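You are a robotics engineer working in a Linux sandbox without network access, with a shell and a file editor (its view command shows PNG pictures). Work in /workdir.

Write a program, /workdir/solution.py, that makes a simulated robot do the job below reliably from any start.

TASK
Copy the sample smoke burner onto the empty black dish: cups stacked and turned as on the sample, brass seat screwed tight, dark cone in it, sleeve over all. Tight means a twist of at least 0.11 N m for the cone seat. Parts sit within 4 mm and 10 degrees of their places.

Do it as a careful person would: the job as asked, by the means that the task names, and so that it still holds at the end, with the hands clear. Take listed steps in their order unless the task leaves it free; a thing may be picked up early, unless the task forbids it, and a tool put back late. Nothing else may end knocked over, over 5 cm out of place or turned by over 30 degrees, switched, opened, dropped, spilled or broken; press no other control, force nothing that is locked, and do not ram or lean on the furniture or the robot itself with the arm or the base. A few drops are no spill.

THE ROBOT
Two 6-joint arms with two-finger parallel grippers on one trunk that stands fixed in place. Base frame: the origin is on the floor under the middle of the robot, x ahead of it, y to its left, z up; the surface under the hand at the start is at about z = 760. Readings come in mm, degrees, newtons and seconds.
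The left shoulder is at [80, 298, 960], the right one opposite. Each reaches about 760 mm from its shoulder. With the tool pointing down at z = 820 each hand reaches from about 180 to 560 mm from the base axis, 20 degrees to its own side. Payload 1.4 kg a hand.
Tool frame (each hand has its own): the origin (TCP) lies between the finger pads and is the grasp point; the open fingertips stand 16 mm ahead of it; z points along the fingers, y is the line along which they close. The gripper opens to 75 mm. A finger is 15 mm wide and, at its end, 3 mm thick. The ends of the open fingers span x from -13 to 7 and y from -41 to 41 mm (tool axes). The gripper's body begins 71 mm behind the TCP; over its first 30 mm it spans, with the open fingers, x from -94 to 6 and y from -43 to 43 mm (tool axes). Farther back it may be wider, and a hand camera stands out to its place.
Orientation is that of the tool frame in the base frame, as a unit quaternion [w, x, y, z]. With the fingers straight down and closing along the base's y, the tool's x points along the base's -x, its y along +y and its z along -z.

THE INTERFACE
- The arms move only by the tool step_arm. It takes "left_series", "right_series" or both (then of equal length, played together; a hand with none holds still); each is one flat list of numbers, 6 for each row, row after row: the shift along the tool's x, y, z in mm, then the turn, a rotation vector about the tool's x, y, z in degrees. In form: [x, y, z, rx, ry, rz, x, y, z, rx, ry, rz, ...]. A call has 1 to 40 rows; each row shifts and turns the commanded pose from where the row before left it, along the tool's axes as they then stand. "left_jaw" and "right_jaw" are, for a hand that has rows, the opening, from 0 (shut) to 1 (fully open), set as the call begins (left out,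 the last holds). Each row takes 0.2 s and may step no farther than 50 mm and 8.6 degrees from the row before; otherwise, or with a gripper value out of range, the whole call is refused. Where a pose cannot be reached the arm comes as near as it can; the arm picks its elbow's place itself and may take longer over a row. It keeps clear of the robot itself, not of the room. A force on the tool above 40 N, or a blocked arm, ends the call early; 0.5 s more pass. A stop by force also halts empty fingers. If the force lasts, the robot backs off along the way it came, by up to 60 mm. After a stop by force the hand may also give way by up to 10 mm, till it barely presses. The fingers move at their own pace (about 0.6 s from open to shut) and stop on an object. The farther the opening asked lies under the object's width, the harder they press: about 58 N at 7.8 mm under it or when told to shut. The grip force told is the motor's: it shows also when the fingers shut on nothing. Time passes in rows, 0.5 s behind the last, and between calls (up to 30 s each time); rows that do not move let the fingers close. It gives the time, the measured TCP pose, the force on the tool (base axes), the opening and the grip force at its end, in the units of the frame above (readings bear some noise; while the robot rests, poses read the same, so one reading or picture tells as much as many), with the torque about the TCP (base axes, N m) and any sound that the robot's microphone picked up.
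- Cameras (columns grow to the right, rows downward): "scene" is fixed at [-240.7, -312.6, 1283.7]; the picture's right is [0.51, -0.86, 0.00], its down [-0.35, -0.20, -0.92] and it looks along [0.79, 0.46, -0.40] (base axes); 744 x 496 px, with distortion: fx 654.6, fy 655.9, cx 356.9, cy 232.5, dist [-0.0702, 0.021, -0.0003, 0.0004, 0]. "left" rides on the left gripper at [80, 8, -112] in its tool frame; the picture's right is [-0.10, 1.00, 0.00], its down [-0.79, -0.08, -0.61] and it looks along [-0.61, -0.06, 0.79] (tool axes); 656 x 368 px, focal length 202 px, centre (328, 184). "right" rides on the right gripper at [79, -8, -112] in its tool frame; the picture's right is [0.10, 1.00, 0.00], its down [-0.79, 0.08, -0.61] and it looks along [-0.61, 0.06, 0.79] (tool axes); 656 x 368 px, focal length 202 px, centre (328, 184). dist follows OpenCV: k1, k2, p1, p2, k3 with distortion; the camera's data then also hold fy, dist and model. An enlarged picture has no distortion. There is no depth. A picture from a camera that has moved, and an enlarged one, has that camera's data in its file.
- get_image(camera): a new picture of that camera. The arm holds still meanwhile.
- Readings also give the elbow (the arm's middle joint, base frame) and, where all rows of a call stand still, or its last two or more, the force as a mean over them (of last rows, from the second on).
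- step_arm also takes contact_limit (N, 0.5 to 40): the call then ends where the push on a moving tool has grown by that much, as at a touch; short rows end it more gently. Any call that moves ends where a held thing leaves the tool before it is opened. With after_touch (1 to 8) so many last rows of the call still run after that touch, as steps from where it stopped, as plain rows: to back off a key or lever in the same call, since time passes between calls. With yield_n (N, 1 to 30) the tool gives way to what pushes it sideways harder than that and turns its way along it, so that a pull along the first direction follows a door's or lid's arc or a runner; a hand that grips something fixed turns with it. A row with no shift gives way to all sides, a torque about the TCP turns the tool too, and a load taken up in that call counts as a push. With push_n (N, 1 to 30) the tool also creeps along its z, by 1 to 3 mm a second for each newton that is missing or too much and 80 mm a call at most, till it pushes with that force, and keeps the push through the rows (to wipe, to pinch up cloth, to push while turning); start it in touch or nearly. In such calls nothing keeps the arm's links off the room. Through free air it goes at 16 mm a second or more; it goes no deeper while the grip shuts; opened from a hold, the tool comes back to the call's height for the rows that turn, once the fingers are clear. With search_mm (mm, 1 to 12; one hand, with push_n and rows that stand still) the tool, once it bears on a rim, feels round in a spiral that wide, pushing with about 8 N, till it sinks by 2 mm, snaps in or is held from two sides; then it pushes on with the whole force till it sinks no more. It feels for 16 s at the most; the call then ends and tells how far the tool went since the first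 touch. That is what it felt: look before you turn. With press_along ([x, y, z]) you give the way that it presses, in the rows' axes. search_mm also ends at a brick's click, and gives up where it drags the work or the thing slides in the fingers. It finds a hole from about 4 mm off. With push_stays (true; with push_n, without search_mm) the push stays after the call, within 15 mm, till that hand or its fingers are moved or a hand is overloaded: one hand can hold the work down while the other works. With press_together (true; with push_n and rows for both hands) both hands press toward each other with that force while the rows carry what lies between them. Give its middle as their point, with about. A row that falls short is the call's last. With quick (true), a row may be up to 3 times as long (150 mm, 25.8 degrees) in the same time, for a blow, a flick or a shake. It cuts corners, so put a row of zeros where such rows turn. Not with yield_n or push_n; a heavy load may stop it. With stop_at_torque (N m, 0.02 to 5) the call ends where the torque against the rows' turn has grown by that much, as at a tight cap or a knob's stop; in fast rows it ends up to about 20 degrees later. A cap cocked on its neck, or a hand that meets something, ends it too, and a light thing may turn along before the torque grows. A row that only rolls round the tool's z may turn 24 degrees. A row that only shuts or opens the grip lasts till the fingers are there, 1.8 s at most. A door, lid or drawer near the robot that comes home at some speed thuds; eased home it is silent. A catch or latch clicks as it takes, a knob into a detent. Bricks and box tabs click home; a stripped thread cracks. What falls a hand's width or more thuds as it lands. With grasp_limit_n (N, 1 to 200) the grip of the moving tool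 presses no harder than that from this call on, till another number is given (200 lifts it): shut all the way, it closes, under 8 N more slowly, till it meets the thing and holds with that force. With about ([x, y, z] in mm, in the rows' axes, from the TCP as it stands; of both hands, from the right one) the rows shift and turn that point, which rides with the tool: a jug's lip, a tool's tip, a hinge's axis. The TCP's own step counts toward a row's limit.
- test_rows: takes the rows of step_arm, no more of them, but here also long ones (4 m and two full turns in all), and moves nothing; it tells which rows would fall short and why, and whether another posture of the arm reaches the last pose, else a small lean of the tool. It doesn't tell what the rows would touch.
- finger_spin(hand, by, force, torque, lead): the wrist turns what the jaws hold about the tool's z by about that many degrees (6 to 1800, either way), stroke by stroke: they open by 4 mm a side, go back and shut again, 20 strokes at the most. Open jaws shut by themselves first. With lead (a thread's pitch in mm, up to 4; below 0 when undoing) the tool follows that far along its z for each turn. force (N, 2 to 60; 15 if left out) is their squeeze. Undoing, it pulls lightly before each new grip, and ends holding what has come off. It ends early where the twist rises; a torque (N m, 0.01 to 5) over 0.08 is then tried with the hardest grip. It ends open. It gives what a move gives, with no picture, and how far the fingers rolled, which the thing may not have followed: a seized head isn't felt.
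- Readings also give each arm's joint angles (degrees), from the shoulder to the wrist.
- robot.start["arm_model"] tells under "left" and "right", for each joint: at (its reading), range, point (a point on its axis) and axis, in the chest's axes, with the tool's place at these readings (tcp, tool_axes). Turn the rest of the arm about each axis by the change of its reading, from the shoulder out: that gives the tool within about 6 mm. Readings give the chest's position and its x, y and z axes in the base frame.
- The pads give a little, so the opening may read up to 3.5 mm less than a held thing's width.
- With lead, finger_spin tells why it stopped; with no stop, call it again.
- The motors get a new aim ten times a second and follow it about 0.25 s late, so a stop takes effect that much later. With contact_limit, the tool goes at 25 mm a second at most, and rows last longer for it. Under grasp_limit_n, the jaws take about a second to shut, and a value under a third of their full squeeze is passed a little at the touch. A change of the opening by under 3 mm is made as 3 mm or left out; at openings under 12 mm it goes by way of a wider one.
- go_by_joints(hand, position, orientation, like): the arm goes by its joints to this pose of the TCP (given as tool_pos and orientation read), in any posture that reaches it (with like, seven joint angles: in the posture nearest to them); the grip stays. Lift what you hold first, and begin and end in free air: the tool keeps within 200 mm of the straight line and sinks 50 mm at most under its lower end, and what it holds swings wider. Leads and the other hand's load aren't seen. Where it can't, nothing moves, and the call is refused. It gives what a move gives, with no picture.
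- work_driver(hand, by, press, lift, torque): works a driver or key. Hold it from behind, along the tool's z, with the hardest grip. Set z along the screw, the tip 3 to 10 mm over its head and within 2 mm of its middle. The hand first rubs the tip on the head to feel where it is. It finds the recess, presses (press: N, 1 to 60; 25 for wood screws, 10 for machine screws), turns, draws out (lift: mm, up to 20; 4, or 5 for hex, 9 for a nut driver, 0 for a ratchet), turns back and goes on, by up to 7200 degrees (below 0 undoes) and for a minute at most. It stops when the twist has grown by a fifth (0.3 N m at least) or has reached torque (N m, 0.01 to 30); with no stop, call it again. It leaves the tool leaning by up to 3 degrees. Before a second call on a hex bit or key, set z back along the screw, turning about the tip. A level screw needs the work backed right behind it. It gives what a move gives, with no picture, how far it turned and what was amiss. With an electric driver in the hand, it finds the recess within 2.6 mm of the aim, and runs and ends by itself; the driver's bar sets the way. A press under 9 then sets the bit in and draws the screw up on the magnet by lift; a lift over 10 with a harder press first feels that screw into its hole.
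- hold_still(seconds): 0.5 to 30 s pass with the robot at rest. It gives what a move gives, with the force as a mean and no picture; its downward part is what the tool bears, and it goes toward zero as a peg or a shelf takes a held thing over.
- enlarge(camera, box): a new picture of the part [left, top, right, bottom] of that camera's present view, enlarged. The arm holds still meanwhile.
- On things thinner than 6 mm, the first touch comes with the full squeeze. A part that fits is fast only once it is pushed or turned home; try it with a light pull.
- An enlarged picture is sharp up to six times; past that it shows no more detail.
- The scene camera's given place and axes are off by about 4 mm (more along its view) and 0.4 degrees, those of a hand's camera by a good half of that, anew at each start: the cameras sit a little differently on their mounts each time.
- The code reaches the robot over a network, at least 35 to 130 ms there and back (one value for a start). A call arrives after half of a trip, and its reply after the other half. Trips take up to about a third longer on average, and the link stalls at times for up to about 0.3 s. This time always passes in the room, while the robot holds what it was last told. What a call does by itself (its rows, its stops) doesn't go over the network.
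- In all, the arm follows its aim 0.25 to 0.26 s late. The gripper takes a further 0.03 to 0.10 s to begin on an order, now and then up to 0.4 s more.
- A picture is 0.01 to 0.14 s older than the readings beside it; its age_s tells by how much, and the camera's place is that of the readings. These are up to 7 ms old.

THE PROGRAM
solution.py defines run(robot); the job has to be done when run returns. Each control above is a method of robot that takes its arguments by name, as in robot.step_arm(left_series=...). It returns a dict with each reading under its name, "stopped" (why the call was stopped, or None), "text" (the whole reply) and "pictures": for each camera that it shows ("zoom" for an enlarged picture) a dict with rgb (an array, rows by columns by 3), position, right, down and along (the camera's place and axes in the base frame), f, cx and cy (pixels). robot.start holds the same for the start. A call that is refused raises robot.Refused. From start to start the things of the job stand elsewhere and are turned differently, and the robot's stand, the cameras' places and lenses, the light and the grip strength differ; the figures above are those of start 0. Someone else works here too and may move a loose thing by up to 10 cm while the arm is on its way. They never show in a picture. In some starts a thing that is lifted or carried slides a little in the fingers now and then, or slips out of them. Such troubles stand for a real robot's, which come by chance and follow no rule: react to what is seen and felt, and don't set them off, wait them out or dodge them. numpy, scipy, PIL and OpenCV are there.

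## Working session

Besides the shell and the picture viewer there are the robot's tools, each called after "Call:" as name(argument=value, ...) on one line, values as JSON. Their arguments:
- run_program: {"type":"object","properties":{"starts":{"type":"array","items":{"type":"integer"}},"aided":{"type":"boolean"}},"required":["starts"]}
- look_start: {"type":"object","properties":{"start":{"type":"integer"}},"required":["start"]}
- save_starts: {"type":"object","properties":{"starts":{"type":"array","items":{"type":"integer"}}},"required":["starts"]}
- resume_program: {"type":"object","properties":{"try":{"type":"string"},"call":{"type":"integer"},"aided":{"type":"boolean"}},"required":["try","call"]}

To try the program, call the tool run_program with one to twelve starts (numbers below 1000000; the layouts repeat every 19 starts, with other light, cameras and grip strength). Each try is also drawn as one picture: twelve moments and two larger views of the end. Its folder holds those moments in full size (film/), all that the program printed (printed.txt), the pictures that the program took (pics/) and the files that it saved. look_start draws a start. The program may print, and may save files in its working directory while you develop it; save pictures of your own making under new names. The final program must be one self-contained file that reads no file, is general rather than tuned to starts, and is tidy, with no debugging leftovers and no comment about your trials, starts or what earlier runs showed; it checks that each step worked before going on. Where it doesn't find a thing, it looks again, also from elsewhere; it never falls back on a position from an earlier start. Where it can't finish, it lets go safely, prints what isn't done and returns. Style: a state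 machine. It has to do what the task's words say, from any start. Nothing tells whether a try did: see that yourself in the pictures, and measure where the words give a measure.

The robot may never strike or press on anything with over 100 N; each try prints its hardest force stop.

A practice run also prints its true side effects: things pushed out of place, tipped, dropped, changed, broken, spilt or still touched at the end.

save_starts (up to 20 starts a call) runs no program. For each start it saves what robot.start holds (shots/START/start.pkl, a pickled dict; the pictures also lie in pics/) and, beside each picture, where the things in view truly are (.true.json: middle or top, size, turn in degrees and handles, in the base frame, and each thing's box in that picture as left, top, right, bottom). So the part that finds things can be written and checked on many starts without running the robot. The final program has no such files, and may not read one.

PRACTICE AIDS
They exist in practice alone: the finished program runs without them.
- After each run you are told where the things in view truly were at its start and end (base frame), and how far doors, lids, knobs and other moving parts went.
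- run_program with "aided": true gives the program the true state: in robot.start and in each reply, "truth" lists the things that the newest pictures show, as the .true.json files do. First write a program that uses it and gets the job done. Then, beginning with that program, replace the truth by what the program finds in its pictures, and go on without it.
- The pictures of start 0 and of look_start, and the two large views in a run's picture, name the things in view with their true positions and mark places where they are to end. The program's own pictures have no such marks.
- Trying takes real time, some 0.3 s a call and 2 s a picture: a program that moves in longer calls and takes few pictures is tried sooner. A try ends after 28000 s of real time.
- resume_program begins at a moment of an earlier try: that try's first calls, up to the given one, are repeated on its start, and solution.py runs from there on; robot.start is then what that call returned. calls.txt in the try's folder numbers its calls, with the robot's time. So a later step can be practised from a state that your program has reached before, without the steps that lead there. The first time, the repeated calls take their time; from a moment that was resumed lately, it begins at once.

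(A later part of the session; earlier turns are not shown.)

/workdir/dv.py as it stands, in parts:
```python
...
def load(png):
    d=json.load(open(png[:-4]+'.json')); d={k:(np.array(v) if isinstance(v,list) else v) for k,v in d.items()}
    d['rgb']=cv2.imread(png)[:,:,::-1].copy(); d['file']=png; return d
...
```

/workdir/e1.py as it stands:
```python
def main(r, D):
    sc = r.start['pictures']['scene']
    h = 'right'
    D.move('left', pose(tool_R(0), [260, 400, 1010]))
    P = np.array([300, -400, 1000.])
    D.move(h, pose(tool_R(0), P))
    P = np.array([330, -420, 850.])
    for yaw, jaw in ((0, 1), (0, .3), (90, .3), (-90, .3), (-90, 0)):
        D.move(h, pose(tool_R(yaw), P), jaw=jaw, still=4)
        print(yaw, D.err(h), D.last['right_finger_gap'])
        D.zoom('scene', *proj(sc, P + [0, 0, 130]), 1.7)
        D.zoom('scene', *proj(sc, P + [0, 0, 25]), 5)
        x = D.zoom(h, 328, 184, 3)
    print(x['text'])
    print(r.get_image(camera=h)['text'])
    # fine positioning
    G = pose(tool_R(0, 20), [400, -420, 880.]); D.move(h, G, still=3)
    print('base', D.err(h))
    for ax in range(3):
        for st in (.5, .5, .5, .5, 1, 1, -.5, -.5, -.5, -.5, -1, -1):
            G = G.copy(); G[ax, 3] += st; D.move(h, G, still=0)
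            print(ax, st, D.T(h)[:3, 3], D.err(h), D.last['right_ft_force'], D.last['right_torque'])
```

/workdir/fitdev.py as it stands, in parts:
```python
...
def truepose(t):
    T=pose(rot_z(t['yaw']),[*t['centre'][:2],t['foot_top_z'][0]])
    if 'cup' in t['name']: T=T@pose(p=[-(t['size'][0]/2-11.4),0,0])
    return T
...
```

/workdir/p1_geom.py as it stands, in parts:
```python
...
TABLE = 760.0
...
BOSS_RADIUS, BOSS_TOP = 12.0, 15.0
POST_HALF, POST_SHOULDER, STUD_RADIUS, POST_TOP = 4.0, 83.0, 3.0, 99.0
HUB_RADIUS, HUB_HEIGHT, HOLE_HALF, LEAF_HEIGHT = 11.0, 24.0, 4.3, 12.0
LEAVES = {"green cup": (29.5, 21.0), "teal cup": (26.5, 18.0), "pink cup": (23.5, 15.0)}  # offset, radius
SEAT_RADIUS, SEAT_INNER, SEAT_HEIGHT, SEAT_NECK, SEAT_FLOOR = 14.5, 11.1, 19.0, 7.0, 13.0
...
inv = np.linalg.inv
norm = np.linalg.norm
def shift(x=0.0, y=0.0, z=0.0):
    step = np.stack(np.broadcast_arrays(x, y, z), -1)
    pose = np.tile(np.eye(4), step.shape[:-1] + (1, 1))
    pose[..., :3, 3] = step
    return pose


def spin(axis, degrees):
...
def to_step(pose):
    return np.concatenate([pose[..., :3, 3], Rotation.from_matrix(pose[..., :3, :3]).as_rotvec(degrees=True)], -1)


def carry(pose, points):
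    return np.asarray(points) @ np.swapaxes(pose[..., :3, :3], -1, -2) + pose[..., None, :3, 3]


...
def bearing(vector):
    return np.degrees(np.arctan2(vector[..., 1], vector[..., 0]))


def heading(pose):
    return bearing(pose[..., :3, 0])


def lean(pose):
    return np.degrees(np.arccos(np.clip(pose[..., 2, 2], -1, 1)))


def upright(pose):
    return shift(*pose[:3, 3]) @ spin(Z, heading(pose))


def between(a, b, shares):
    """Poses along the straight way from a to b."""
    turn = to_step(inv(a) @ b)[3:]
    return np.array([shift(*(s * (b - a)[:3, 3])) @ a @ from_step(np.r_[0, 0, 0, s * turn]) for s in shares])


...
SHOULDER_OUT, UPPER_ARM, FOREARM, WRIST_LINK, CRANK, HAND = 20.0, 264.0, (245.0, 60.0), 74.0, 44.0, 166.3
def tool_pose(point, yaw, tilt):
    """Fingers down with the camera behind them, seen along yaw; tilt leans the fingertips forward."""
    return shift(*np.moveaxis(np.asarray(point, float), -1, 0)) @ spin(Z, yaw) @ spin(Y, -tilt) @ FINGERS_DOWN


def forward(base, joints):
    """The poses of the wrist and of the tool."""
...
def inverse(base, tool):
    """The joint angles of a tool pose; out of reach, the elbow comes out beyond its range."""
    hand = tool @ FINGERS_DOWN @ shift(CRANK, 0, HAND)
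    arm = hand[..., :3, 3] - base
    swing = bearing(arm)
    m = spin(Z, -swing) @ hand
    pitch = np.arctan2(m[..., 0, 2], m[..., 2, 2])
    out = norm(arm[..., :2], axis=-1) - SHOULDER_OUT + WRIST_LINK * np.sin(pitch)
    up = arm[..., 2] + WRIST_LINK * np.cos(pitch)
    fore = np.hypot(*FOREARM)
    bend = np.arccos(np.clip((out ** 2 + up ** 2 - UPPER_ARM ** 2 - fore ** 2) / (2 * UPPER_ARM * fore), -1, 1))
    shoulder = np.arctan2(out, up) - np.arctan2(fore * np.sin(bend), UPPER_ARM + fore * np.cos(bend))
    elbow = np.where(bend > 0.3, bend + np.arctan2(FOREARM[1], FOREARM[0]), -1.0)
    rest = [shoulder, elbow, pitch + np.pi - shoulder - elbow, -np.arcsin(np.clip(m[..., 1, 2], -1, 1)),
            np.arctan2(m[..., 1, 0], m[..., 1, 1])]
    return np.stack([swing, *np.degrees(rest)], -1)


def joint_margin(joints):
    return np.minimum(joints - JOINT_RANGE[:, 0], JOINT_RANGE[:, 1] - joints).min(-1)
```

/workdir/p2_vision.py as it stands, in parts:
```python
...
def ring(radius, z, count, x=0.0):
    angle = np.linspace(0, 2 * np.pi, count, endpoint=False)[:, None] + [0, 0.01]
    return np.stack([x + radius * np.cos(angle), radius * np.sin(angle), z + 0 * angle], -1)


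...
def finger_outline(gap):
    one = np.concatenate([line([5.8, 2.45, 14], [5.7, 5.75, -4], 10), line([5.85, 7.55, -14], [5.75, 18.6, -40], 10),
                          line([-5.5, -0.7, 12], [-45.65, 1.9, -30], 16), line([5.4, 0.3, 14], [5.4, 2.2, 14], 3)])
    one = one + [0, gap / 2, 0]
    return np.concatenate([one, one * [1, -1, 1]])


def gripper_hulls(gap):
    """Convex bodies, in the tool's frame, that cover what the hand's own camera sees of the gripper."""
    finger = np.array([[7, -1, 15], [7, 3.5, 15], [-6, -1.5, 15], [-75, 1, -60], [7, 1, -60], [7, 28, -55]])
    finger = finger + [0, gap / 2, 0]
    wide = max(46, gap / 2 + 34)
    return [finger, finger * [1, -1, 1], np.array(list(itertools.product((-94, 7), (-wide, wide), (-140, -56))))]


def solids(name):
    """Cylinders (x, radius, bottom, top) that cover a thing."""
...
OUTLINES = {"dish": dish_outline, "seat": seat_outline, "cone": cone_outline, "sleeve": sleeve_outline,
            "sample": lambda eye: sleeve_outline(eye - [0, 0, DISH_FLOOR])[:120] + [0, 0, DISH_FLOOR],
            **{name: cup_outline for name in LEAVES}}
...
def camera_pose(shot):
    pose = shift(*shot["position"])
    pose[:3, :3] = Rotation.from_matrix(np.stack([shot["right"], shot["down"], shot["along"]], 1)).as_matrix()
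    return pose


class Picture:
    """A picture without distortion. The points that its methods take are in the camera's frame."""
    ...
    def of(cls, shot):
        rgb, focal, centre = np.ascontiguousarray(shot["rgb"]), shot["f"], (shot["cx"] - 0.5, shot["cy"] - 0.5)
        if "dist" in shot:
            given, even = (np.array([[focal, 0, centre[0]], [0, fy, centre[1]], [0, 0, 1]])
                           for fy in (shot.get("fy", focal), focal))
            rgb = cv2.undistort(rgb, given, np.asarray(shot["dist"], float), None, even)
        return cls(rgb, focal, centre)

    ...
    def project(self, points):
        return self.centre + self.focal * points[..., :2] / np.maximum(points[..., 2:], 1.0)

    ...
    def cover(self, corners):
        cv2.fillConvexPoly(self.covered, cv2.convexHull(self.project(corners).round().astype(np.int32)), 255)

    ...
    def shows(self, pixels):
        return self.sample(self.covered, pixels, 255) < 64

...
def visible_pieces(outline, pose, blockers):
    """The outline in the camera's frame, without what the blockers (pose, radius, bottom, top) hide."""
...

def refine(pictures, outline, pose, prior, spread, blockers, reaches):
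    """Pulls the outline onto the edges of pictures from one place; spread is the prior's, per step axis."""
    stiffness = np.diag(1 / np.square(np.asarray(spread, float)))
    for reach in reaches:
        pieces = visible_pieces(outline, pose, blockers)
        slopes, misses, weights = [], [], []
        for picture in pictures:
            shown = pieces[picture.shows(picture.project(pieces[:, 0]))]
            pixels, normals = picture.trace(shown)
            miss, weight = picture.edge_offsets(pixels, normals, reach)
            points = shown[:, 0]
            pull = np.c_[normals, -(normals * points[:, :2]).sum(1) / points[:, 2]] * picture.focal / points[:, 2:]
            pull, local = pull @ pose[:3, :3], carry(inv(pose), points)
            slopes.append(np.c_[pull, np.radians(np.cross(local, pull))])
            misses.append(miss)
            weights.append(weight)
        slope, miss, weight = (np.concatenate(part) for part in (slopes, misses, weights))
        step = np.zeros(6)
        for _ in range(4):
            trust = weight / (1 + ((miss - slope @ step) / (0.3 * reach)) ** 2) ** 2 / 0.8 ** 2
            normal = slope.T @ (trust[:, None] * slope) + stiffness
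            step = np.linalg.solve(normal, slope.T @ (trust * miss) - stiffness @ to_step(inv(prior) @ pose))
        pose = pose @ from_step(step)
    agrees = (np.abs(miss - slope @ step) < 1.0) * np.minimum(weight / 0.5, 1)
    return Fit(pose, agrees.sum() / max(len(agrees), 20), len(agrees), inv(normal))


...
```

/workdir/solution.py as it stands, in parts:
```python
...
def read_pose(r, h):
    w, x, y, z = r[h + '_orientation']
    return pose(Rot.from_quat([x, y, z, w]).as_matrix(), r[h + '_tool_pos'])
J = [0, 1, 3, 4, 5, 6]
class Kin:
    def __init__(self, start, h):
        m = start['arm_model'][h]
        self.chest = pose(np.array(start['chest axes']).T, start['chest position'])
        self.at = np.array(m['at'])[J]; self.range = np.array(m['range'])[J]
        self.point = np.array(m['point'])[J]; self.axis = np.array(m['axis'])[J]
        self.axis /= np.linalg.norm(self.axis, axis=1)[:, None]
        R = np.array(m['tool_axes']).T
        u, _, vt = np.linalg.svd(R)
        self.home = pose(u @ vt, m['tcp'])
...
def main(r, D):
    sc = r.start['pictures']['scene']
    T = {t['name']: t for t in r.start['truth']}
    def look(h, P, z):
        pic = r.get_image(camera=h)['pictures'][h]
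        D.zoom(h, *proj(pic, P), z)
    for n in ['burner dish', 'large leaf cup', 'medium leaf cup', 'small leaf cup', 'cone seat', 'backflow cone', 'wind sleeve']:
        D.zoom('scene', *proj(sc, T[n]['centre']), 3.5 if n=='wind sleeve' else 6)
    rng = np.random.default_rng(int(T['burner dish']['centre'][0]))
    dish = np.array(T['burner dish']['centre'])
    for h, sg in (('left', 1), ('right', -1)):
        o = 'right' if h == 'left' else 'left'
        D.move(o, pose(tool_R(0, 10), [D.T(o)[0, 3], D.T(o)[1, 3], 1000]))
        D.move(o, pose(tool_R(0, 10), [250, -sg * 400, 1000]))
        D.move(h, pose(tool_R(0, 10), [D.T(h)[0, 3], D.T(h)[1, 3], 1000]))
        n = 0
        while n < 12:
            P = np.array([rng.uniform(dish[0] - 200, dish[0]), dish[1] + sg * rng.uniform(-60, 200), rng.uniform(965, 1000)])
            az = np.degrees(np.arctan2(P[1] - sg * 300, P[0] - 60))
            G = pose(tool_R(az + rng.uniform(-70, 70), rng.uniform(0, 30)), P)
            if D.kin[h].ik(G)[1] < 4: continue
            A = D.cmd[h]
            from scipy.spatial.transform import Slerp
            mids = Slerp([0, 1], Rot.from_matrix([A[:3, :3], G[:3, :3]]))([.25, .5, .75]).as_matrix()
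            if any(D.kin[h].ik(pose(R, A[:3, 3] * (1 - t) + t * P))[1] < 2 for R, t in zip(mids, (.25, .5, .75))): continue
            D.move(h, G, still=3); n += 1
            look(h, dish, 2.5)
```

```bash
cd /workdir; cat > p3_arm.py <<'E'
# ---------------------------------------------------------------------------------------------------
# The arms
# ---------------------------------------------------------------------------------------------------

HANDS = ("left", "right")
FULL_GAP = 75.0
PICTURE_SIZE = np.array([656, 368])


class Setback(Exception):
    """A step did not work; the job looks at how things stand and goes on from there."""


def joint_errors(joints, model):
    """What the joints' readings miss: six offsets, and the sag of the three joints that bear the weight."""
    q = np.radians(joints)
    fore = np.sin(q[..., 1] + q[..., 2] - np.arctan2(FOREARM[1], FOREARM[0]))
    loads = [0.5 * (np.sin(q[..., 1]) + fore) - 0.7, fore - 0.9, -np.sin(q[..., 1:4].sum(-1)) + 0.3]
    return model[:6] + np.stack([0 * fore, *(k * load for k, load in zip(model[6:], loads)), 0 * fore, 0 * fore], -1)


def body_spheres(gap):
    """Spheres (x, y, z, radius) that cover the gripper and its camera, in the tool's frame."""
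    finger = np.array([[3, 2, 12, 4], [-4, 2, 12, 4], [1, 2, 3, 6], [-10, 2, 3, 6], [-1, 4, -12, 8], [-22, 3, -11, 7],
                       [-3, 9, -30, 11], [-22, 9, -30, 11], [-41, 6, -29, 9], [-7, 16, -52, 15], [-33, 16, -52, 15],
                       [-60, 14, -52, 14], [-83, 14, -60, 12]]) + [0, gap / 2, 0, 0]
    body = [[x, y, -84, 21] for x in (-13, -44, -75) for y in (-26, 0, 26)]
    motor = [[-44, 0, -118, 36], [-44, 0, -166, 68], [-80, 0, -110, 20]]
    camera = [[x, 0, -124, 12] for x in (5, 25, 45, 65)] + [[87, 0, -121, 26]]
    return np.concatenate([finger, finger * [1, -1, 1, 1], body, motor, camera])


def load_spheres(name):
    """Spheres that cover a carried thing, in its own frame."""
    if name == "sleeve":
        return np.array([[*piece[0], 10] for z in (8, 40, 70, 100, 130) for radius, count in ((50, 24), (30, 9), (10, 3))
                         for piece in ring(radius, z, count)])
    spheres = []
    for x, radius, z0, z1 in solids(name):
        small = min(radius, (z1 - z0) / 2)
        spheres += [[*piece[0], small + 1] for piece in ring(radius - small, (z0 + z1) / 2, 8, x)]
    return np.array(spheres)


def eased(count):
    """Shares of a way that starts and ends gently."""
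    share = np.arange(1, count + 1) / count
    return share if count < 3 else 0.35 * share + 0.65 * (1 - np.cos(np.pi * share)) / 2


class Arm:
    """One arm and its camera. Poses are true ones unless they are called readings."""

    def __init__(self, robot, hand):
        self.robot, self.hand = robot, hand
        start = robot.start
        x, y, _ = np.add(start["chest position"], start["arm_model"][hand]["point"][0])
        self.base = np.array([x, y, start["chest position"][2] + start["arm_model"][hand]["point"][1][2]])
        self.side = np.sign(y)
        self.model = np.zeros(9)
        self.load = self.held = None
        self.note(start)
        self.aim, self.opening = self.reading, self.gap
        self.wide = Picture.of(start["pictures"][hand])
        self.told_mount = inv(self.reading) @ camera_pose(start["pictures"][hand])
        self.mount = self.told_mount

    def note(self, reply):
        w, x, y, z = reply[self.hand + "_orientation"]
        self.reading = shift(*reply[self.hand + "_tool_pos"])
        self.reading[:3, :3] = Rotation.from_quat([x, y, z, w]).as_matrix()
        self.gap = reply[self.hand + "_finger_gap"]
        self.force, self.torque = (np.array(reply[self.hand + key]) for key in ("_ft_force", "_torque"))

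    def true_pose(self, reading, model=None):
        joints = inverse(self.base, reading)
        return forward(self.base, joints + joint_errors(joints, self.model if model is None else model))[1]

    def joints_for(self, pose):
        joints = inverse(self.base, pose)
        return joints - joint_errors(joints - self.model[:6], self.model)

    @property
    def pose(self):
        return self.true_pose(self.reading)

    @property
    def camera(self):
        return self.pose @ self.mount

    def azimuth(self, point):
        return bearing(np.asarray(point) - self.base)

    def clearance(self, poses, obstacles, gap=None, load=None, table=True):
        """How far the hand, and a load (name, pose in the tool), stay from cylinders (x, y, radius, top)."""
        spheres = body_spheres(self.opening if gap is None else gap)
        if load is not None:
            carried = load_spheres(load[0])
            spheres = np.concatenate([spheres, np.c_[carry(load[1], carried[:, :3]), carried[:, 3]]])
        wrist = forward(self.base, inverse(self.base, poses))[0][..., None, :3, 3]
        centres = np.concatenate([carry(poses, spheres[:, :3]), wrist], -2).astype(np.float32)
        radii = np.r_[spheres[:, 3], 50].astype(np.float32)
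        least = centres[..., 2] - TABLE if table else np.full(centres.shape[:-1], 1e3, np.float32)
        for x, y, radius, top in np.asarray(obstacles, np.float32):
            aside = np.hypot(centres[..., 0] - x, centres[..., 1] - y) - radius
            least = np.minimum(least, np.hypot(np.maximum(aside, 0), np.maximum(centres[..., 2] - top, 0)))
        return (least - radii).min(-1)

    # Moving

    def play(self, readings, still=0, opening=None, **options):
        """Aims at the given readings row by row. Returns why the arm stopped early, if it did."""
        aims = [self.aim, *readings]
        aims += aims[-1:] * still
        if opening is not None:
            self.opening = opening
            options[self.hand + "_jaw"] = float(np.clip(opening / FULL_GAP, 0, 1))
        for first in range(0, len(aims) - 1, 40):
            part = np.array(aims[first:first + 41])
            rows = to_step(inv(part[:-1]) @ part[1:]).round(4)
            reply = self.robot.step_arm(**{self.hand + "_series": rows.ravel().tolist()}, **options)
            self.note(reply)
            short = any("out of reach" in key for key in reply)
            self.aim = self.reading if reply["stopped"] or short else part[-1]
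            if reply["stopped"] or short:
                return reply["stopped"] or "out of reach"
        return None

    def follow(self, poses, **options):
        """Moves through poses that lie a row apart. What the aim is off at the start fades out on the way."""
        readings = forward(self.base, self.joints_for(np.asarray(poses)))[1]
        stop = self.play(readings, **options)
        if stop:
            raise Setback(f"the {self.hand} arm stopped: {stop}")

    def straight(self, goal, pace=20.0, start=None):
        """Poses on the straight way to the goal, about pace mm apart at the most."""
        start = self.true_pose(self.aim) if start is None else start
        step = to_step(inv(start) @ goal)
        rows = max(norm(step[:3]) / pace, norm(step[3:]) / min(7.0, pace))
        return between(start, goal, eased(int(1.4 * rows) + 1))

    def sweep(self, goal, pace=30.0, start=None):
        """Poses on the way to the goal along which the joints turn evenly."""
        a, b = inverse(self.base, self.true_pose(self.aim) if start is None else start), inverse(self.base, goal)
        way = forward(self.base, np.linspace(a, b, 13))[1]
        steps = to_step(inv(way[:-1]) @ way[1:])
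        rows = 12 * max(norm(steps[:, :3], axis=1).max() / pace, norm(steps[:, 3:], axis=1).max() / min(7.5, pace / 3))
        return forward(self.base, a + eased(int(1.4 * rows) + 1)[:, None] * (b - a))[1]

    def nudge(self, goal, gain=1.0, **options):
        """Shifts the aim by what the joints still lack of the goal."""
        lack = self.joints_for(goal) - inverse(self.base, self.reading)
        aim = forward(self.base, inverse(self.base, self.aim) + gain * lack)[1]
        step = to_step(inv(self.aim) @ aim)
        rows = int(max(norm(step[:3]), norm(step[3:])) / 4) + 1
        stop = self.play(between(self.aim, aim, eased(rows)), **options)
        if stop:
            raise Setback(f"the {self.hand} arm stopped: {stop}")

    def miss(self, goal):
        return to_step(inv(goal) @ self.pose)

    def settle(self, goal, within=1.0, tries=5):
        """Corrects until the soft joints have come to the goal."""
        for _ in range(tries):
            miss = self.miss(goal)
            if norm(miss[:3]) < within and norm(miss[3:]) < 0.6 * within:
                break
            self.nudge(goal, 0.9)

    def open(self, gap):
        self.play([], still=2 + int(abs(gap - self.gap) / 25), opening=gap)

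    def shut(self, force):
        self.play([], still=1, opening=0.0, grasp_limit_n=force)
        self.play([], still=2)

    # Looking

    def look(self, points=None, zoom=6.0):
        """A picture enlarged on the given points, or the whole view. It also renews the reading."""
        box = None
        if points is not None:
            pixels = self.wide.project(carry(inv(self.camera), points)).clip(0, PICTURE_SIZE)
            size = PICTURE_SIZE * max(1 / zoom, (np.ptp(pixels, axis=0) / PICTURE_SIZE).max())
            corner = ((pixels.min(0) + pixels.max(0) - size) / 2).clip(0, PICTURE_SIZE - size)
            box = [int(round(value)) for value in (*corner, *(corner + size))]
        if box is None or box[2] - box[0] > 0.9 * PICTURE_SIZE[0]:
            shot = self.robot.get_image(camera=self.hand)["pictures"][self.hand]
        else:
            shot = self.robot.enlarge(camera=self.hand, box=box)["pictures"]["zoom"]
        self.reading = camera_pose(shot) @ inv(self.told_mount)
        return Picture.of(shot)

    def mask_gripper(self, picture):
        for hull in gripper_hulls(self.gap):
            picture.cover(carry(inv(self.mount), hull))
        return picture

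    def find_mount(self):
        """Measures, from the outline of the empty fingers, where the camera sits on the hand."""
        outline = finger_outline(self.gap)
        picture = self.look(carry(self.pose, outline[:, 0]), zoom=3.0)
        fit = fit_outline([picture], lambda eye: outline, [inv(self.told_mount)], [2, 2, 2, 0.15, 0.15, 0.15])
        if fit.support > 0.6:
            self.mount = inv(fit.pose)
        return fit.support > 0.6


class Calibration:
    """Finds the arms' joint errors from things that were seen standing upright on the table."""

    def __init__(self, arms):
        self.arms, self.sightings = arms, []

    def add(self, arm, fit, landmark, foot):
        """Sightings with the same landmark are of a thing that has not moved in between."""
        spread = np.sqrt(np.diag(fit.covariance))
        self.sightings.append((self.arms.index(arm), arm.reading, fit.pose, landmark, foot,
                               0.7 + 0.7 * norm(spread[:3]), 0.2 + 1.5 * spread[3:5].max()))
        self.solve()

    def solve(self):
        hands, readings, seen, landmarks, feet, places, leans = (np.array(part) for part in zip(*self.sightings))
        same = (landmarks[:, None] == landmarks) / places ** 2
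        same /= same.sum(1, keepdims=True)
        typical = [tool_pose([[350, 200 * arm.side, 830], [420, 50 * arm.side, 900]], 0, 0) for arm in self.arms]

        def misfits(models):
            things, priors = np.empty_like(seen), []
            for index, (arm, model) in enumerate(zip(self.arms, models.reshape(-1, 9))):
                mine = hands == index
                things[mine] = arm.true_pose(readings[mine], model) @ arm.mount @ seen[mine]
                priors += [model / [1.5, 2, 2.5, 3, 2, 3, 0.7, 0.7, 0.7],
                           (arm.true_pose(typical[index], model) - typical[index])[:, :3, 3].ravel() / 9]
            spots = things[:, :2, 3]
            return np.concatenate([(things[:, :2, 2] / np.radians(leans)[:, None]).ravel(),
                                   ((spots - same @ spots) / places[:, None]).ravel(),
                                   (things[:, 2, 3] - feet) / places, *priors])

        models = least_squares(misfits, np.concatenate([arm.model for arm in self.arms]), loss="soft_l1",
                               f_scale=1.5, max_nfev=12).x
        for arm, model in zip(self.arms, models.reshape(-1, 9)):
            arm.model = model


E
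cat > devhook.py <<'E'
# ---- dev hooks
import pickle, time, os
np.set_printoptions(precision=2, suppress=True, linewidth=170)
class Rec:
    def __init__(s, robot):
        s.r = robot; s.start = robot.start; s.Refused = robot.Refused; s.log = [('start', {}, s.strip(robot.start))]; s.clock = 0
    def strip(s, r):
        d = dict(r); d['pictures'] = {c: {k: v for k, v in p.items() if k != 'rgb'} for c, p in r.get('pictures', {}).items()}
        return d
    def __getattr__(s, n):
        def f(**k):
            r = getattr(s.r, n)(**k); s.log.append((n, k, s.strip(r))); s.clock = r.get('clock', s.clock)
            if 'truth' in r: s.truth = {t['name']: t for t in r['truth']}
            snd = [l for l in r['text'].split('\n') if 'sound' in l.lower() or 'heard' in l.lower()]
            if snd or r['stopped']: print('   #%d' % (len(s.log) - 1), snd, r['stopped'])
            return r
        return f
    def save(s): pickle.dump(s.log, open('log.pkl', 'wb'))
NAMES = {'dish': 'burner dish', 'green cup': 'large leaf cup', 'teal cup': 'medium leaf cup', 'pink cup': 'small leaf cup', 'seat': 'cone seat', 'cone': 'backflow cone', 'sleeve': 'wind sleeve', 'sample': 'sample burner'}
def truepose(t):
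    T = shift(*t['centre'][:2], t['foot_top_z'][0]) @ spin(Z, t['yaw'])
    if 'cup' in t['name']: T = T @ shift(-(t['size'][0] / 2 - 11.4))
    if 'sample' in t['name']: T = T @ shift(z=26)
    return T
_fit_outline = fit_outline
REC = [None]; NFIT = [0]
def fit_outline(pictures, outline, guesses, spread, blockers=(), tries=3):
    fit = _fit_outline(pictures, outline, guesses, spread, blockers, tries)
    if REC[0] is not None:
        p = pictures[-1]; im = p.rgb[:, :, ::-1].copy()
        for T, c in ((guesses[0], (255, 128, 0)), (fit.pose, (0, 0, 255))):
            U = p.project(visible_pieces(outline, T, blockers)[:, 0]); U = U[p.shows(U)] if len(U) else U
            for u in U[::(4 if c[0] else 1)]: cv2.circle(im, tuple(int(x * 16) for x in u), 14, c, -1, cv2.LINE_AA, 4)
        cv2.putText(im, '%.2f n%d' % (fit.support, fit.count), (5, 360), 0, .6, (0, 255, 255), 2)
        NFIT[0] += 1
        cv2.imwrite('fit_%03d_%d.jpg' % (len(REC[0].log) - 1, NFIT[0] % 10), im, [1, 85])
    return fit
E
cat > e3.py <<'E'
PAD = 10.0
def grip(height, yaw, tilt): return tool_pose([0, 0, height], yaw, tilt) @ shift(z=-PAD)
def corners(name, pose, margin):
    return carry(pose, np.concatenate([ring(r + margin, z, 12, x)[:, 0] for x, r, z0, z1 in solids(name) for z in (z0, z1 + margin)]))
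class Exp:
    def __init__(s, r):
        s.r = r; s.arms = [Arm(r, h) for h in HANDS]; s.cal = Calibration(s.arms)
        T = {t['name']: t for t in r.start['truth']}
        s.true = {n: truepose(T[k]) for n, k in NAMES.items() if k in T}
        s.at = dict(s.true); s.stack = []; s.epoch = 0
    def n(s): return len(s.r.log) - 1
    def blockers(s, arm, name):
        out = [(inv(arm.camera) @ p @ shift(x), r + .5, z0, z1) for n, p in s.at.items() if n not in (name, 'sleeve', 'sample', 'dish', arm.load) for x, r, z0, z1 in solids(n)]
        if arm.load and arm.load != name and arm.load != 'sleeve': out += [(inv(arm.mount) @ arm.held @ shift(x), r + 1.5, z0, z1) for x, r, z0, z1 in solids(arm.load)]
        return out
    def sight(s, arm, name, sp=3, sl=.7, sy=3, cal=True, close=False):
        G = s.at[name]
        pics = [arm.mask_gripper(arm.look(corners(name, G, 2.5 * sp)))]
        if close: pics.append(arm.mask_gripper(arm.look(carry(G, [[0, 0, 50], [0, 0, 135]]))))
        gs = [inv(arm.camera) @ G]
        if sl > 2: gs = [spin(Z, a) @ gs[0] for a in (0, -4, 4)]
        fit = fit_outline(pics, OUTLINES[name], gs, [sp, sp, sp, sl, sl, sy], s.blockers(arm, name))
        if fit.support > .7 and cal: s.cal.add(arm, fit, name + (str(s.epoch) if name == 'dish' else ''), TABLE)
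        P = arm.camera @ fit.pose
        print('#%d' % s.n(), arm.hand[0], name, 'sup %.2f' % fit.support, 'vs guess', to_step(inv(G) @ P), 'z %.1f lean %.2f' % (P[2, 3], lean(P)))
        if fit.support > .6: s.at[name] = upright(P)
        return P
    def inhand(s, arm, sp=3, sl=4):
        pic = arm.mask_gripper(arm.look(corners(arm.load, arm.pose @ arm.held, 8)))
        fit = fit_outline([pic], OUTLINES[arm.load], [inv(arm.mount) @ arm.held], [sp, sp, sp, sl, sl, sl])
        H = arm.mount @ fit.pose
        print('#%d' % s.n(), 'inhand', arm.load, 'sup %.2f' % fit.support, to_step(inv(arm.held) @ H), 'y %.2f' % H[1, 3], 'lean %.2f' % lean(arm.pose @ H))
        if fit.support > .6: arm.held = H
    def obstacles(s, skip=()):
        return [(*(p @ shift(x))[:2, 3], r, p[2, 3] + z1) for n, p in s.at.items() if n not in skip for x, r, z0, z1 in solids(n)]
    def travel(s, arm, goal):
        start = arm.true_pose(arm.aim); ob = s.obstacles((arm.load,)); load = (arm.load, arm.held) if arm.load else None
        best = None
        for z in (0, 840, 880, 920, 960, 1000):
            a = shift(z=max(0, z - start[2, 3])) @ start; b = shift(z=max(0, z - goal[2, 3])) @ goal
            if min(joint_margin(arm.joints_for(a)), joint_margin(arm.joints_for(b))) < 2: continue
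            mid = arm.sweep(b, start=a)
            way = np.concatenate([arm.straight(a, start=start), mid, arm.straight(goal, start=b)])
            c = min(arm.clearance(mid, ob, load=load).min(), 15 + arm.clearance(way, ob, load=load).min())
            if best is None or c > best[0]: best = (c, way)
            if c > 20: break
        if best[0] < 8: print('tight path', best[0])
        arm.follow(best[1], still=1)
    def choose(s, name, dest, h):
        best = None; src = s.at[name]
        for arm in s.arms:
            for tilt in (12, 20, 28):
                for yaw in range(0, 360, 10):
                    g = grip(h, yaw, tilt); g2 = g
                    if name not in LEAVES: g2 = grip(h, arm.azimuth(dest[:3, 3]) - heading(dest) + (30 if name == 'seat' else 0), tilt)
                    P = np.array([src @ g, shift(z=50) @ src @ g, dest @ g2, shift(0, 0, TABLE + 125 - dest[2, 3]) @ dest @ g2])
                    m = joint_margin(arm.joints_for(P)).min()
                    c = arm.clearance(P, s.obstacles((name, 'dish', *s.stack)), gap=40, table=False).min()
                    c = min(c, arm.clearance(P[:2], s.obstacles((name,)), gap=40, table=False).min())
                    sc = min(m, 15) + min(c, 20) - abs(tilt - 20) * .3 - .03 * np.abs(arm.joints_for(P)[:, 5]).max() - (100 if m < 4 or c < 5 else 0)
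                    if best is None or sc > best[0]: best = (sc, arm, g, g2, m, c, tilt, yaw)
        print(name, 'choice', best[0], best[1].hand, best[4:])
        return best[1:4]
    def park(s, arm): s.travel(arm, tool_pose([260, 380 * arm.side, 1000], 0, 10))
    def pick(s, arm, name, g, gap, force):
        s.park(s.arms[1 - s.arms.index(arm)])
        arm.opening = gap; arm.open(gap + 10)
        s.travel(arm, shift(z=45) @ s.at[name] @ g)
        s.sight(arm, name, 4, 1, 4)
        arm.open(gap)
        G = shift(z=14) @ s.at[name] @ g; arm.follow(arm.straight(G, 12)); arm.settle(G)
        s.sight(arm, name, 2, .7, 2)
        G = s.at[name] @ g; arm.follow(arm.straight(G, 6)); print('miss', arm.miss(G)); arm.settle(G, .8); print('miss', arm.miss(G), arm.force)
        arm.shut(force); print('gap', arm.gap, arm.miss(G), arm.force)
        arm.load, arm.held = name, inv(arm.pose) @ s.at[name]
        s.inhand(arm)
        arm.follow(arm.straight(shift(z=30) @ G, 10)); s.inhand(arm)
    def align(s, arm, rel):
        s.travel(arm, shift(z=15) @ s.at['dish'] @ rel @ inv(arm.held))
        s.inhand(arm); D = s.sight(arm, 'dish', 4, .7, 3, close=True)
        G = s.at['dish'] @ rel @ inv(arm.held); arm.follow(arm.straight(G, 5)); 
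        for i in range(3):
            arm.settle(G, .6)
            D = s.sight(arm, 'dish', 2, .5, 2, close=True, cal=i == 0)
            G = s.at['dish'] @ rel @ inv(arm.held)
            e = to_step(inv(s.at['dish'] @ rel) @ arm.pose @ arm.held); print('   align err', e)
            if norm(e[:2]) < .7: break
        s.inhand(arm)
    def lower(s, arm, rel, z0, z1, step=8):
        z = z0; F0 = arm.force
        while z > z1 + .01:
            dz = min(step, z - z1); z -= dz
            A = arm.true_pose(arm.aim)
            e = to_step(inv(s.at['dish']) @ arm.pose @ arm.held)
            arm.follow(arm.straight(shift(z=-dz) @ A, 3))
            e = to_step(inv(s.at['dish'] @ shift(z=z) @ rel) @ arm.pose @ arm.held)
            print('   #%d z' % s.n(), z, 'err', e, 'F', arm.force, 'gap', arm.gap)
            if e[2] > 5: print('blocked'); return False
        return True
    def release(s, arm, gap, up=40):
        name = arm.load; s.at[name] = upright(arm.pose @ arm.held); arm.open(gap); arm.load = None
        arm.follow(arm.straight(shift(z=up) @ arm.pose, 8)); s.epoch += 1
    def survey(s):
        for arm in s.arms:
            arm.follow(arm.straight(tool_pose([min(arm.pose[0, 3], 300), arm.pose[1, 3], 1000], 0, 10)))
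            s.park(arm)
        d = s.at['dish'][:3, 3]
        for arm in s.arms:
            for k, (dx, dy, yaw, tilt) in enumerate(((-150, 90, -10, 12), (-110, 0, 25, 22), (-170, -10, -50, 15))):
                G = tool_pose([d[0] + dx, d[1] + arm.side * dy, 985], arm.side * yaw, tilt)
                if joint_margin(arm.joints_for(G)) < 3: print('skip'); continue
                s.travel(arm, G)
                if k < 2: print('mount', arm.find_mount(), to_step(inv(arm.told_mount) @ arm.mount))
                s.sight(arm, 'dish', *((14, 3, 5) if k == 0 else (6, 1.5, 4)))
                for n in ('green cup', 'teal cup', 'pink cup', 'sleeve'): s.sight(arm, n, 6, 1.5, 5)
            print(arm.hand, arm.model)
            s.park(arm)
    def cups(s):
        for k, (name, turn) in enumerate((('green cup', 0), ('teal cup', -90), ('pink cup', 180))):
            rel = spin(Z, turn); dest = s.at['dish'] @ shift(z=BOSS_TOP + 24 * k) @ rel
            arm, g, _ = s.choose(name, dest, 24 - 3)
            s.pick(arm, name, g, 34, 20)
            s.align(arm, shift(z=POST_TOP + 6) @ rel)
            ok = s.lower(arm, rel, POST_TOP + 6, BOSS_TOP + 24 * k + 1)
            s.inhand(arm)
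            s.release(arm, 30, up=120 - 24 * k - 30); s.stack.append(name)
            s.sight(arm, 'dish', cal=False); P = s.sight(arm, name, 4, cal=False); print('placed', to_step(inv(s.at['dish']) @ P))
    def seat(s):
        dest = s.at['dish'] @ shift(z=95)
        arm, g, g2 = s.choose('seat', dest, 14)
        s.pick(arm, 'seat', g, 42, 30)
        rel = g2 @ inv(g); rel = spin(Z, heading(rel))
        s.align(arm, shift(z=POST_TOP + 5) @ rel)
        s.lower(arm, rel, POST_TOP + 5, 88, 3)
        s.inhand(arm)
        pickle.dump((s.at, s.stack, [(a.model, a.mount, a.told_mount, a.aim, a.load, a.held, a.opening) for a in s.arms], s.n()), open('state.pkl', 'wb'))
def run(robot):
    r = REC[0] = Rec(robot); s = Exp(r)
    try: s.survey(); s.cups(); s.seat()
    finally: r.save(); pickle.dump(s.cal.sightings, open('sightings.pkl', 'wb'))
E
cat p1_geom.py p2_vision.py p3_arm.py devhook.py e3.py > solution.py; python3 -c "import solution"
```

```text
(no output)
```

Call:
run_program(starts=[0], aided=true)

```text
start 0: the program ran to its end; ended at 236 s after 221 calls; force stops 0; side effects: smoke seat is still touched; picture: runs/006_start0/film.png
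truly, at the start (base frame, mm): burner dish middle [485.0, 90.0, 809.0], turned -92.0 degrees; large leaf cup middle [371.0, 37.0, 772.0], turned -99.0 degrees; medium leaf cup middle [354.0, 214.0, 772.0], turned 179.0 degrees; small leaf cup middle [359.0, 115.0, 772.0], turned -174.0 degrees; backflow cone middle [357.0, 298.0, 776.0], turned -98.0 degrees; wind sleeve middle [510.0, -60.0, 830.0], turned 90.0 degrees; cone seat middle [369.0, -39.0, 769.0], turned -44.0 degrees; sample burner middle [482.0, 266.0, 846.0], turned -103.0 degrees; incense cone middle [628.0, -156.0, 783.0], turned -150.0 degrees; incense cone middle [630.0, -137.0, 783.0], turned -110.0 degrees; incense cone middle [648.0, -158.0, 783.0], turned 50.0 degrees; incense cone middle [632.0, -118.0, 783.0], turned -70.0 degrees; incense cone middle [682.0, -383.0, 782.0], turned 30.0 degrees; incense cone middle [649.0, -139.0, 783.0], turned 90.0 degrees; tub lid middle [660.0, -130.0, 817.0], turned 85.0 degrees; incense cone middle [667.0, -160.0, 783.0], turned -110.0 degrees
truly, at the end (base frame, mm): burner dish middle [486.0, 90.0, 809.0], turned -92.0 degrees; large leaf cup middle [485.0, 70.0, 790.0], turned -92.0 degrees; medium leaf cup middle [468.0, 91.0, 814.0], turned 175.0 degrees; small leaf cup middle [486.0, 104.0, 838.0], turned 87.0 degrees; backflow cone middle [357.0, 298.0, 776.0], turned -98.0 degrees; wind sleeve middle [510.0, -60.0, 830.0], turned 90.0 degrees; cone seat middle [487.0, 90.0, 868.0], turned 47.0 degrees; sample burner middle [482.0, 266.0, 846.0], turned -103.0 degrees; broken cone middle [649.0, 59.0, 781.0], turned 140.0 degrees; reject bowl middle [655.0, 50.0, 794.0], turned 90.0 degrees; incense cone middle [634.0, -98.0, 783.0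], turned -30.0 degrees; incense cone middle [653.0, -100.0, 783.0], turned 170.0 degrees; incense cone middle [632.0, -118.0, 783.0], turned -70.0 degrees; tub lid middle [660.0, -130.0, 817.0], turned 85.0 degrees; incense cone middle [651.0, -119.0, 783.0], turned 130.0 degrees; incense cone middle [672.0, -102.0, 783.0], turned 10.0 degrees
truly, parts that move: ink pad lid turns from 0 (shut) to 170 (open) degrees: -0 at the start, -0 to -0 on the way, -0 at the end
  0.71 -0.06 -0.21 -0.28] z 760.5 lean 0.22
   align err [ 0.23 -0.24 -2.69 -0.02 -0.02  0.38]
#168 inhand pink cup sup 0.98 [-0.13 -0.16 -0.11 -0.15  0.03  0.2 ] y 0.14 lean 0.16
   #169 z 97.0 err [-0.   -0.22 -0.99 -0.17  0.02  0.47] F [ 1.7 -1.6 -0.9] gap 21.4
   #170 z 89.0 err [-0.09  0.12 -0.25 -0.27  0.06  0.48] F [-0.2  0.1  0.1] gap 21.4
   #171 z 81.0 err [-0.63 -0.5   1.88 -0.6   0.22  0.46] F [-0.3  0.3  0.8] gap 21.4
   #172 z 73.0 err [-0.48  0.23  2.72 -0.51  0.17  0.45] F [0.  1.2 1.7] gap 21.4
   #173 z 65.0 err [-1.3   0.45  2.06 -0.42  0.11  0.34] F [-3.1  2.4  0.2] gap 21.4
   #174 z 64.0 err [-0.21  0.3   2.66 -0.39  0.12  0.49] F [-0.5  0.5  0.1] gap 21.4
#175 inhand pink cup sup 0.84 [-0.07 -0.02 -0.05  0.05  0.05 -0.32] y 0.10 lean 0.56
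#178 l dish sup 0.85 vs guess [ 0.68 -0.43 -0.16 -0.11 -0.22  0.01] z 760.3 lean 0.24
#179 l pink cup sup 0.94 vs guess [ 0.28  0.91 -2.24 -0.05  1.24 -0.89] z 825.0 lean 1.24
placed [ -1.09  -0.39  64.73  -1.94  -0.08 179.36]
seat choice 33.88611599267019 left (np.float64(33.69917249275), np.float32(24.71516), 20, 320)
#183 l seat sup 0.64 vs guess [-2.94 -3.48 -0.85 -0.47 -0.5   0.1 ] z 759.2 lean 0.69
#191 l seat sup 0.57 vs guess [-0.    1.52  1.22 -0.48 -0.32  0.04] z 760.4 lean 0.58
miss [-2.64  0.52  2.12 -0.09 -0.12  0.23]
miss [ 0.59 -0.4  -0.1  -0.07 -0.04 -0.1 ] [-0.3  0.7 -0.1]
gap 28.2 [ 0.03 -0.52 -1.05 -0.03  0.05 -0.27] [ 2.  -1.8  0.4]
#200 inhand seat sup 0.69 [-1.29  0.33  0.66 -0.3  -0.46  0.04] y -0.05 lean 0.64
#202 inhand seat sup 0.66 [ 0.21 -0.16 -0.17 -0.06 -0.04  0.01] y -0.04 lean 0.31
#204 inhand seat sup 0.59 [-0.15  0.12 -2.48  0.37  0.46 -0.02] y -0.04 lean 0.81
#206 l dish sup 0.95 vs guess [-2.26  0.72 -0.06 -0.17  0.15  0.  ] z 760.2 lean 0.23
#214 l dish sup 0.98 vs guess [ 0.14  0.07  0.32 -0.13  0.13  0.01] z 760.6 lean 0.18
   align err [ 0.33 -0.36  0.6  -0.25 -0.15  0.18]
#215 inhand seat sup 0.67 [-0.17 -0.   -2.42  0.05  0.62 -0.03] y -0.14 lean 0.51
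   #216 z 101.0 err [ 1.14 -0.79 -0.25 -0.35  0.54  0.09] F [ 1.7 -0.1 -0.1] gap 27.8
   #217 z 98.0 err [ 0.36 -0.85  0.76 -0.35  0.54  0.09] F [ 1.4 -1.   0.6] gap 27.8
   #218 z 95.0 err [ 0.39  0.18  1.09 -0.19  0.55  0.11] F [-1.6  0.1 -1.1] gap 27.8
   #219 z 92.0 err [ 1.04 -1.41  3.87 -0.62  0.45  0.18] F [-0.3  0.1  0.9] gap 27.8
   #220 z 89.0 err [ 0.69 -1.48  6.57 -0.6   0.43  0.07] F [ 2.1 -1.2  2.4] gap 27.8
blocked
#221 inhand seat sup 0.65 [ 0.09 -0.04 -0.06  0.01 -0.18  0.  ] y -0.11 lean 0.62
```

```bash
cd /workdir && ls && wc -l p1_geom.py p2_vision.py p3_arm.py devhook.py e3.py
```

```text
cal.pkl
devbase.py
devhook.py
devmove.py
dv.py
e1.py
e2.py
e3.py
fitdev.py
kin.py
mont.py
p1_geom.py
p2_vision.py
p3_arm.py
pics
runs
shots
solution.py
start0
t0.py
t1.py
t2.py
t3.py
t4.py
t5.py
t6.py
t7.py
v
  137 p1_geom.py
  279 p2_vision.py
  247 p3_arm.py
   37 devhook.py
  140 e3.py
  840 total
```

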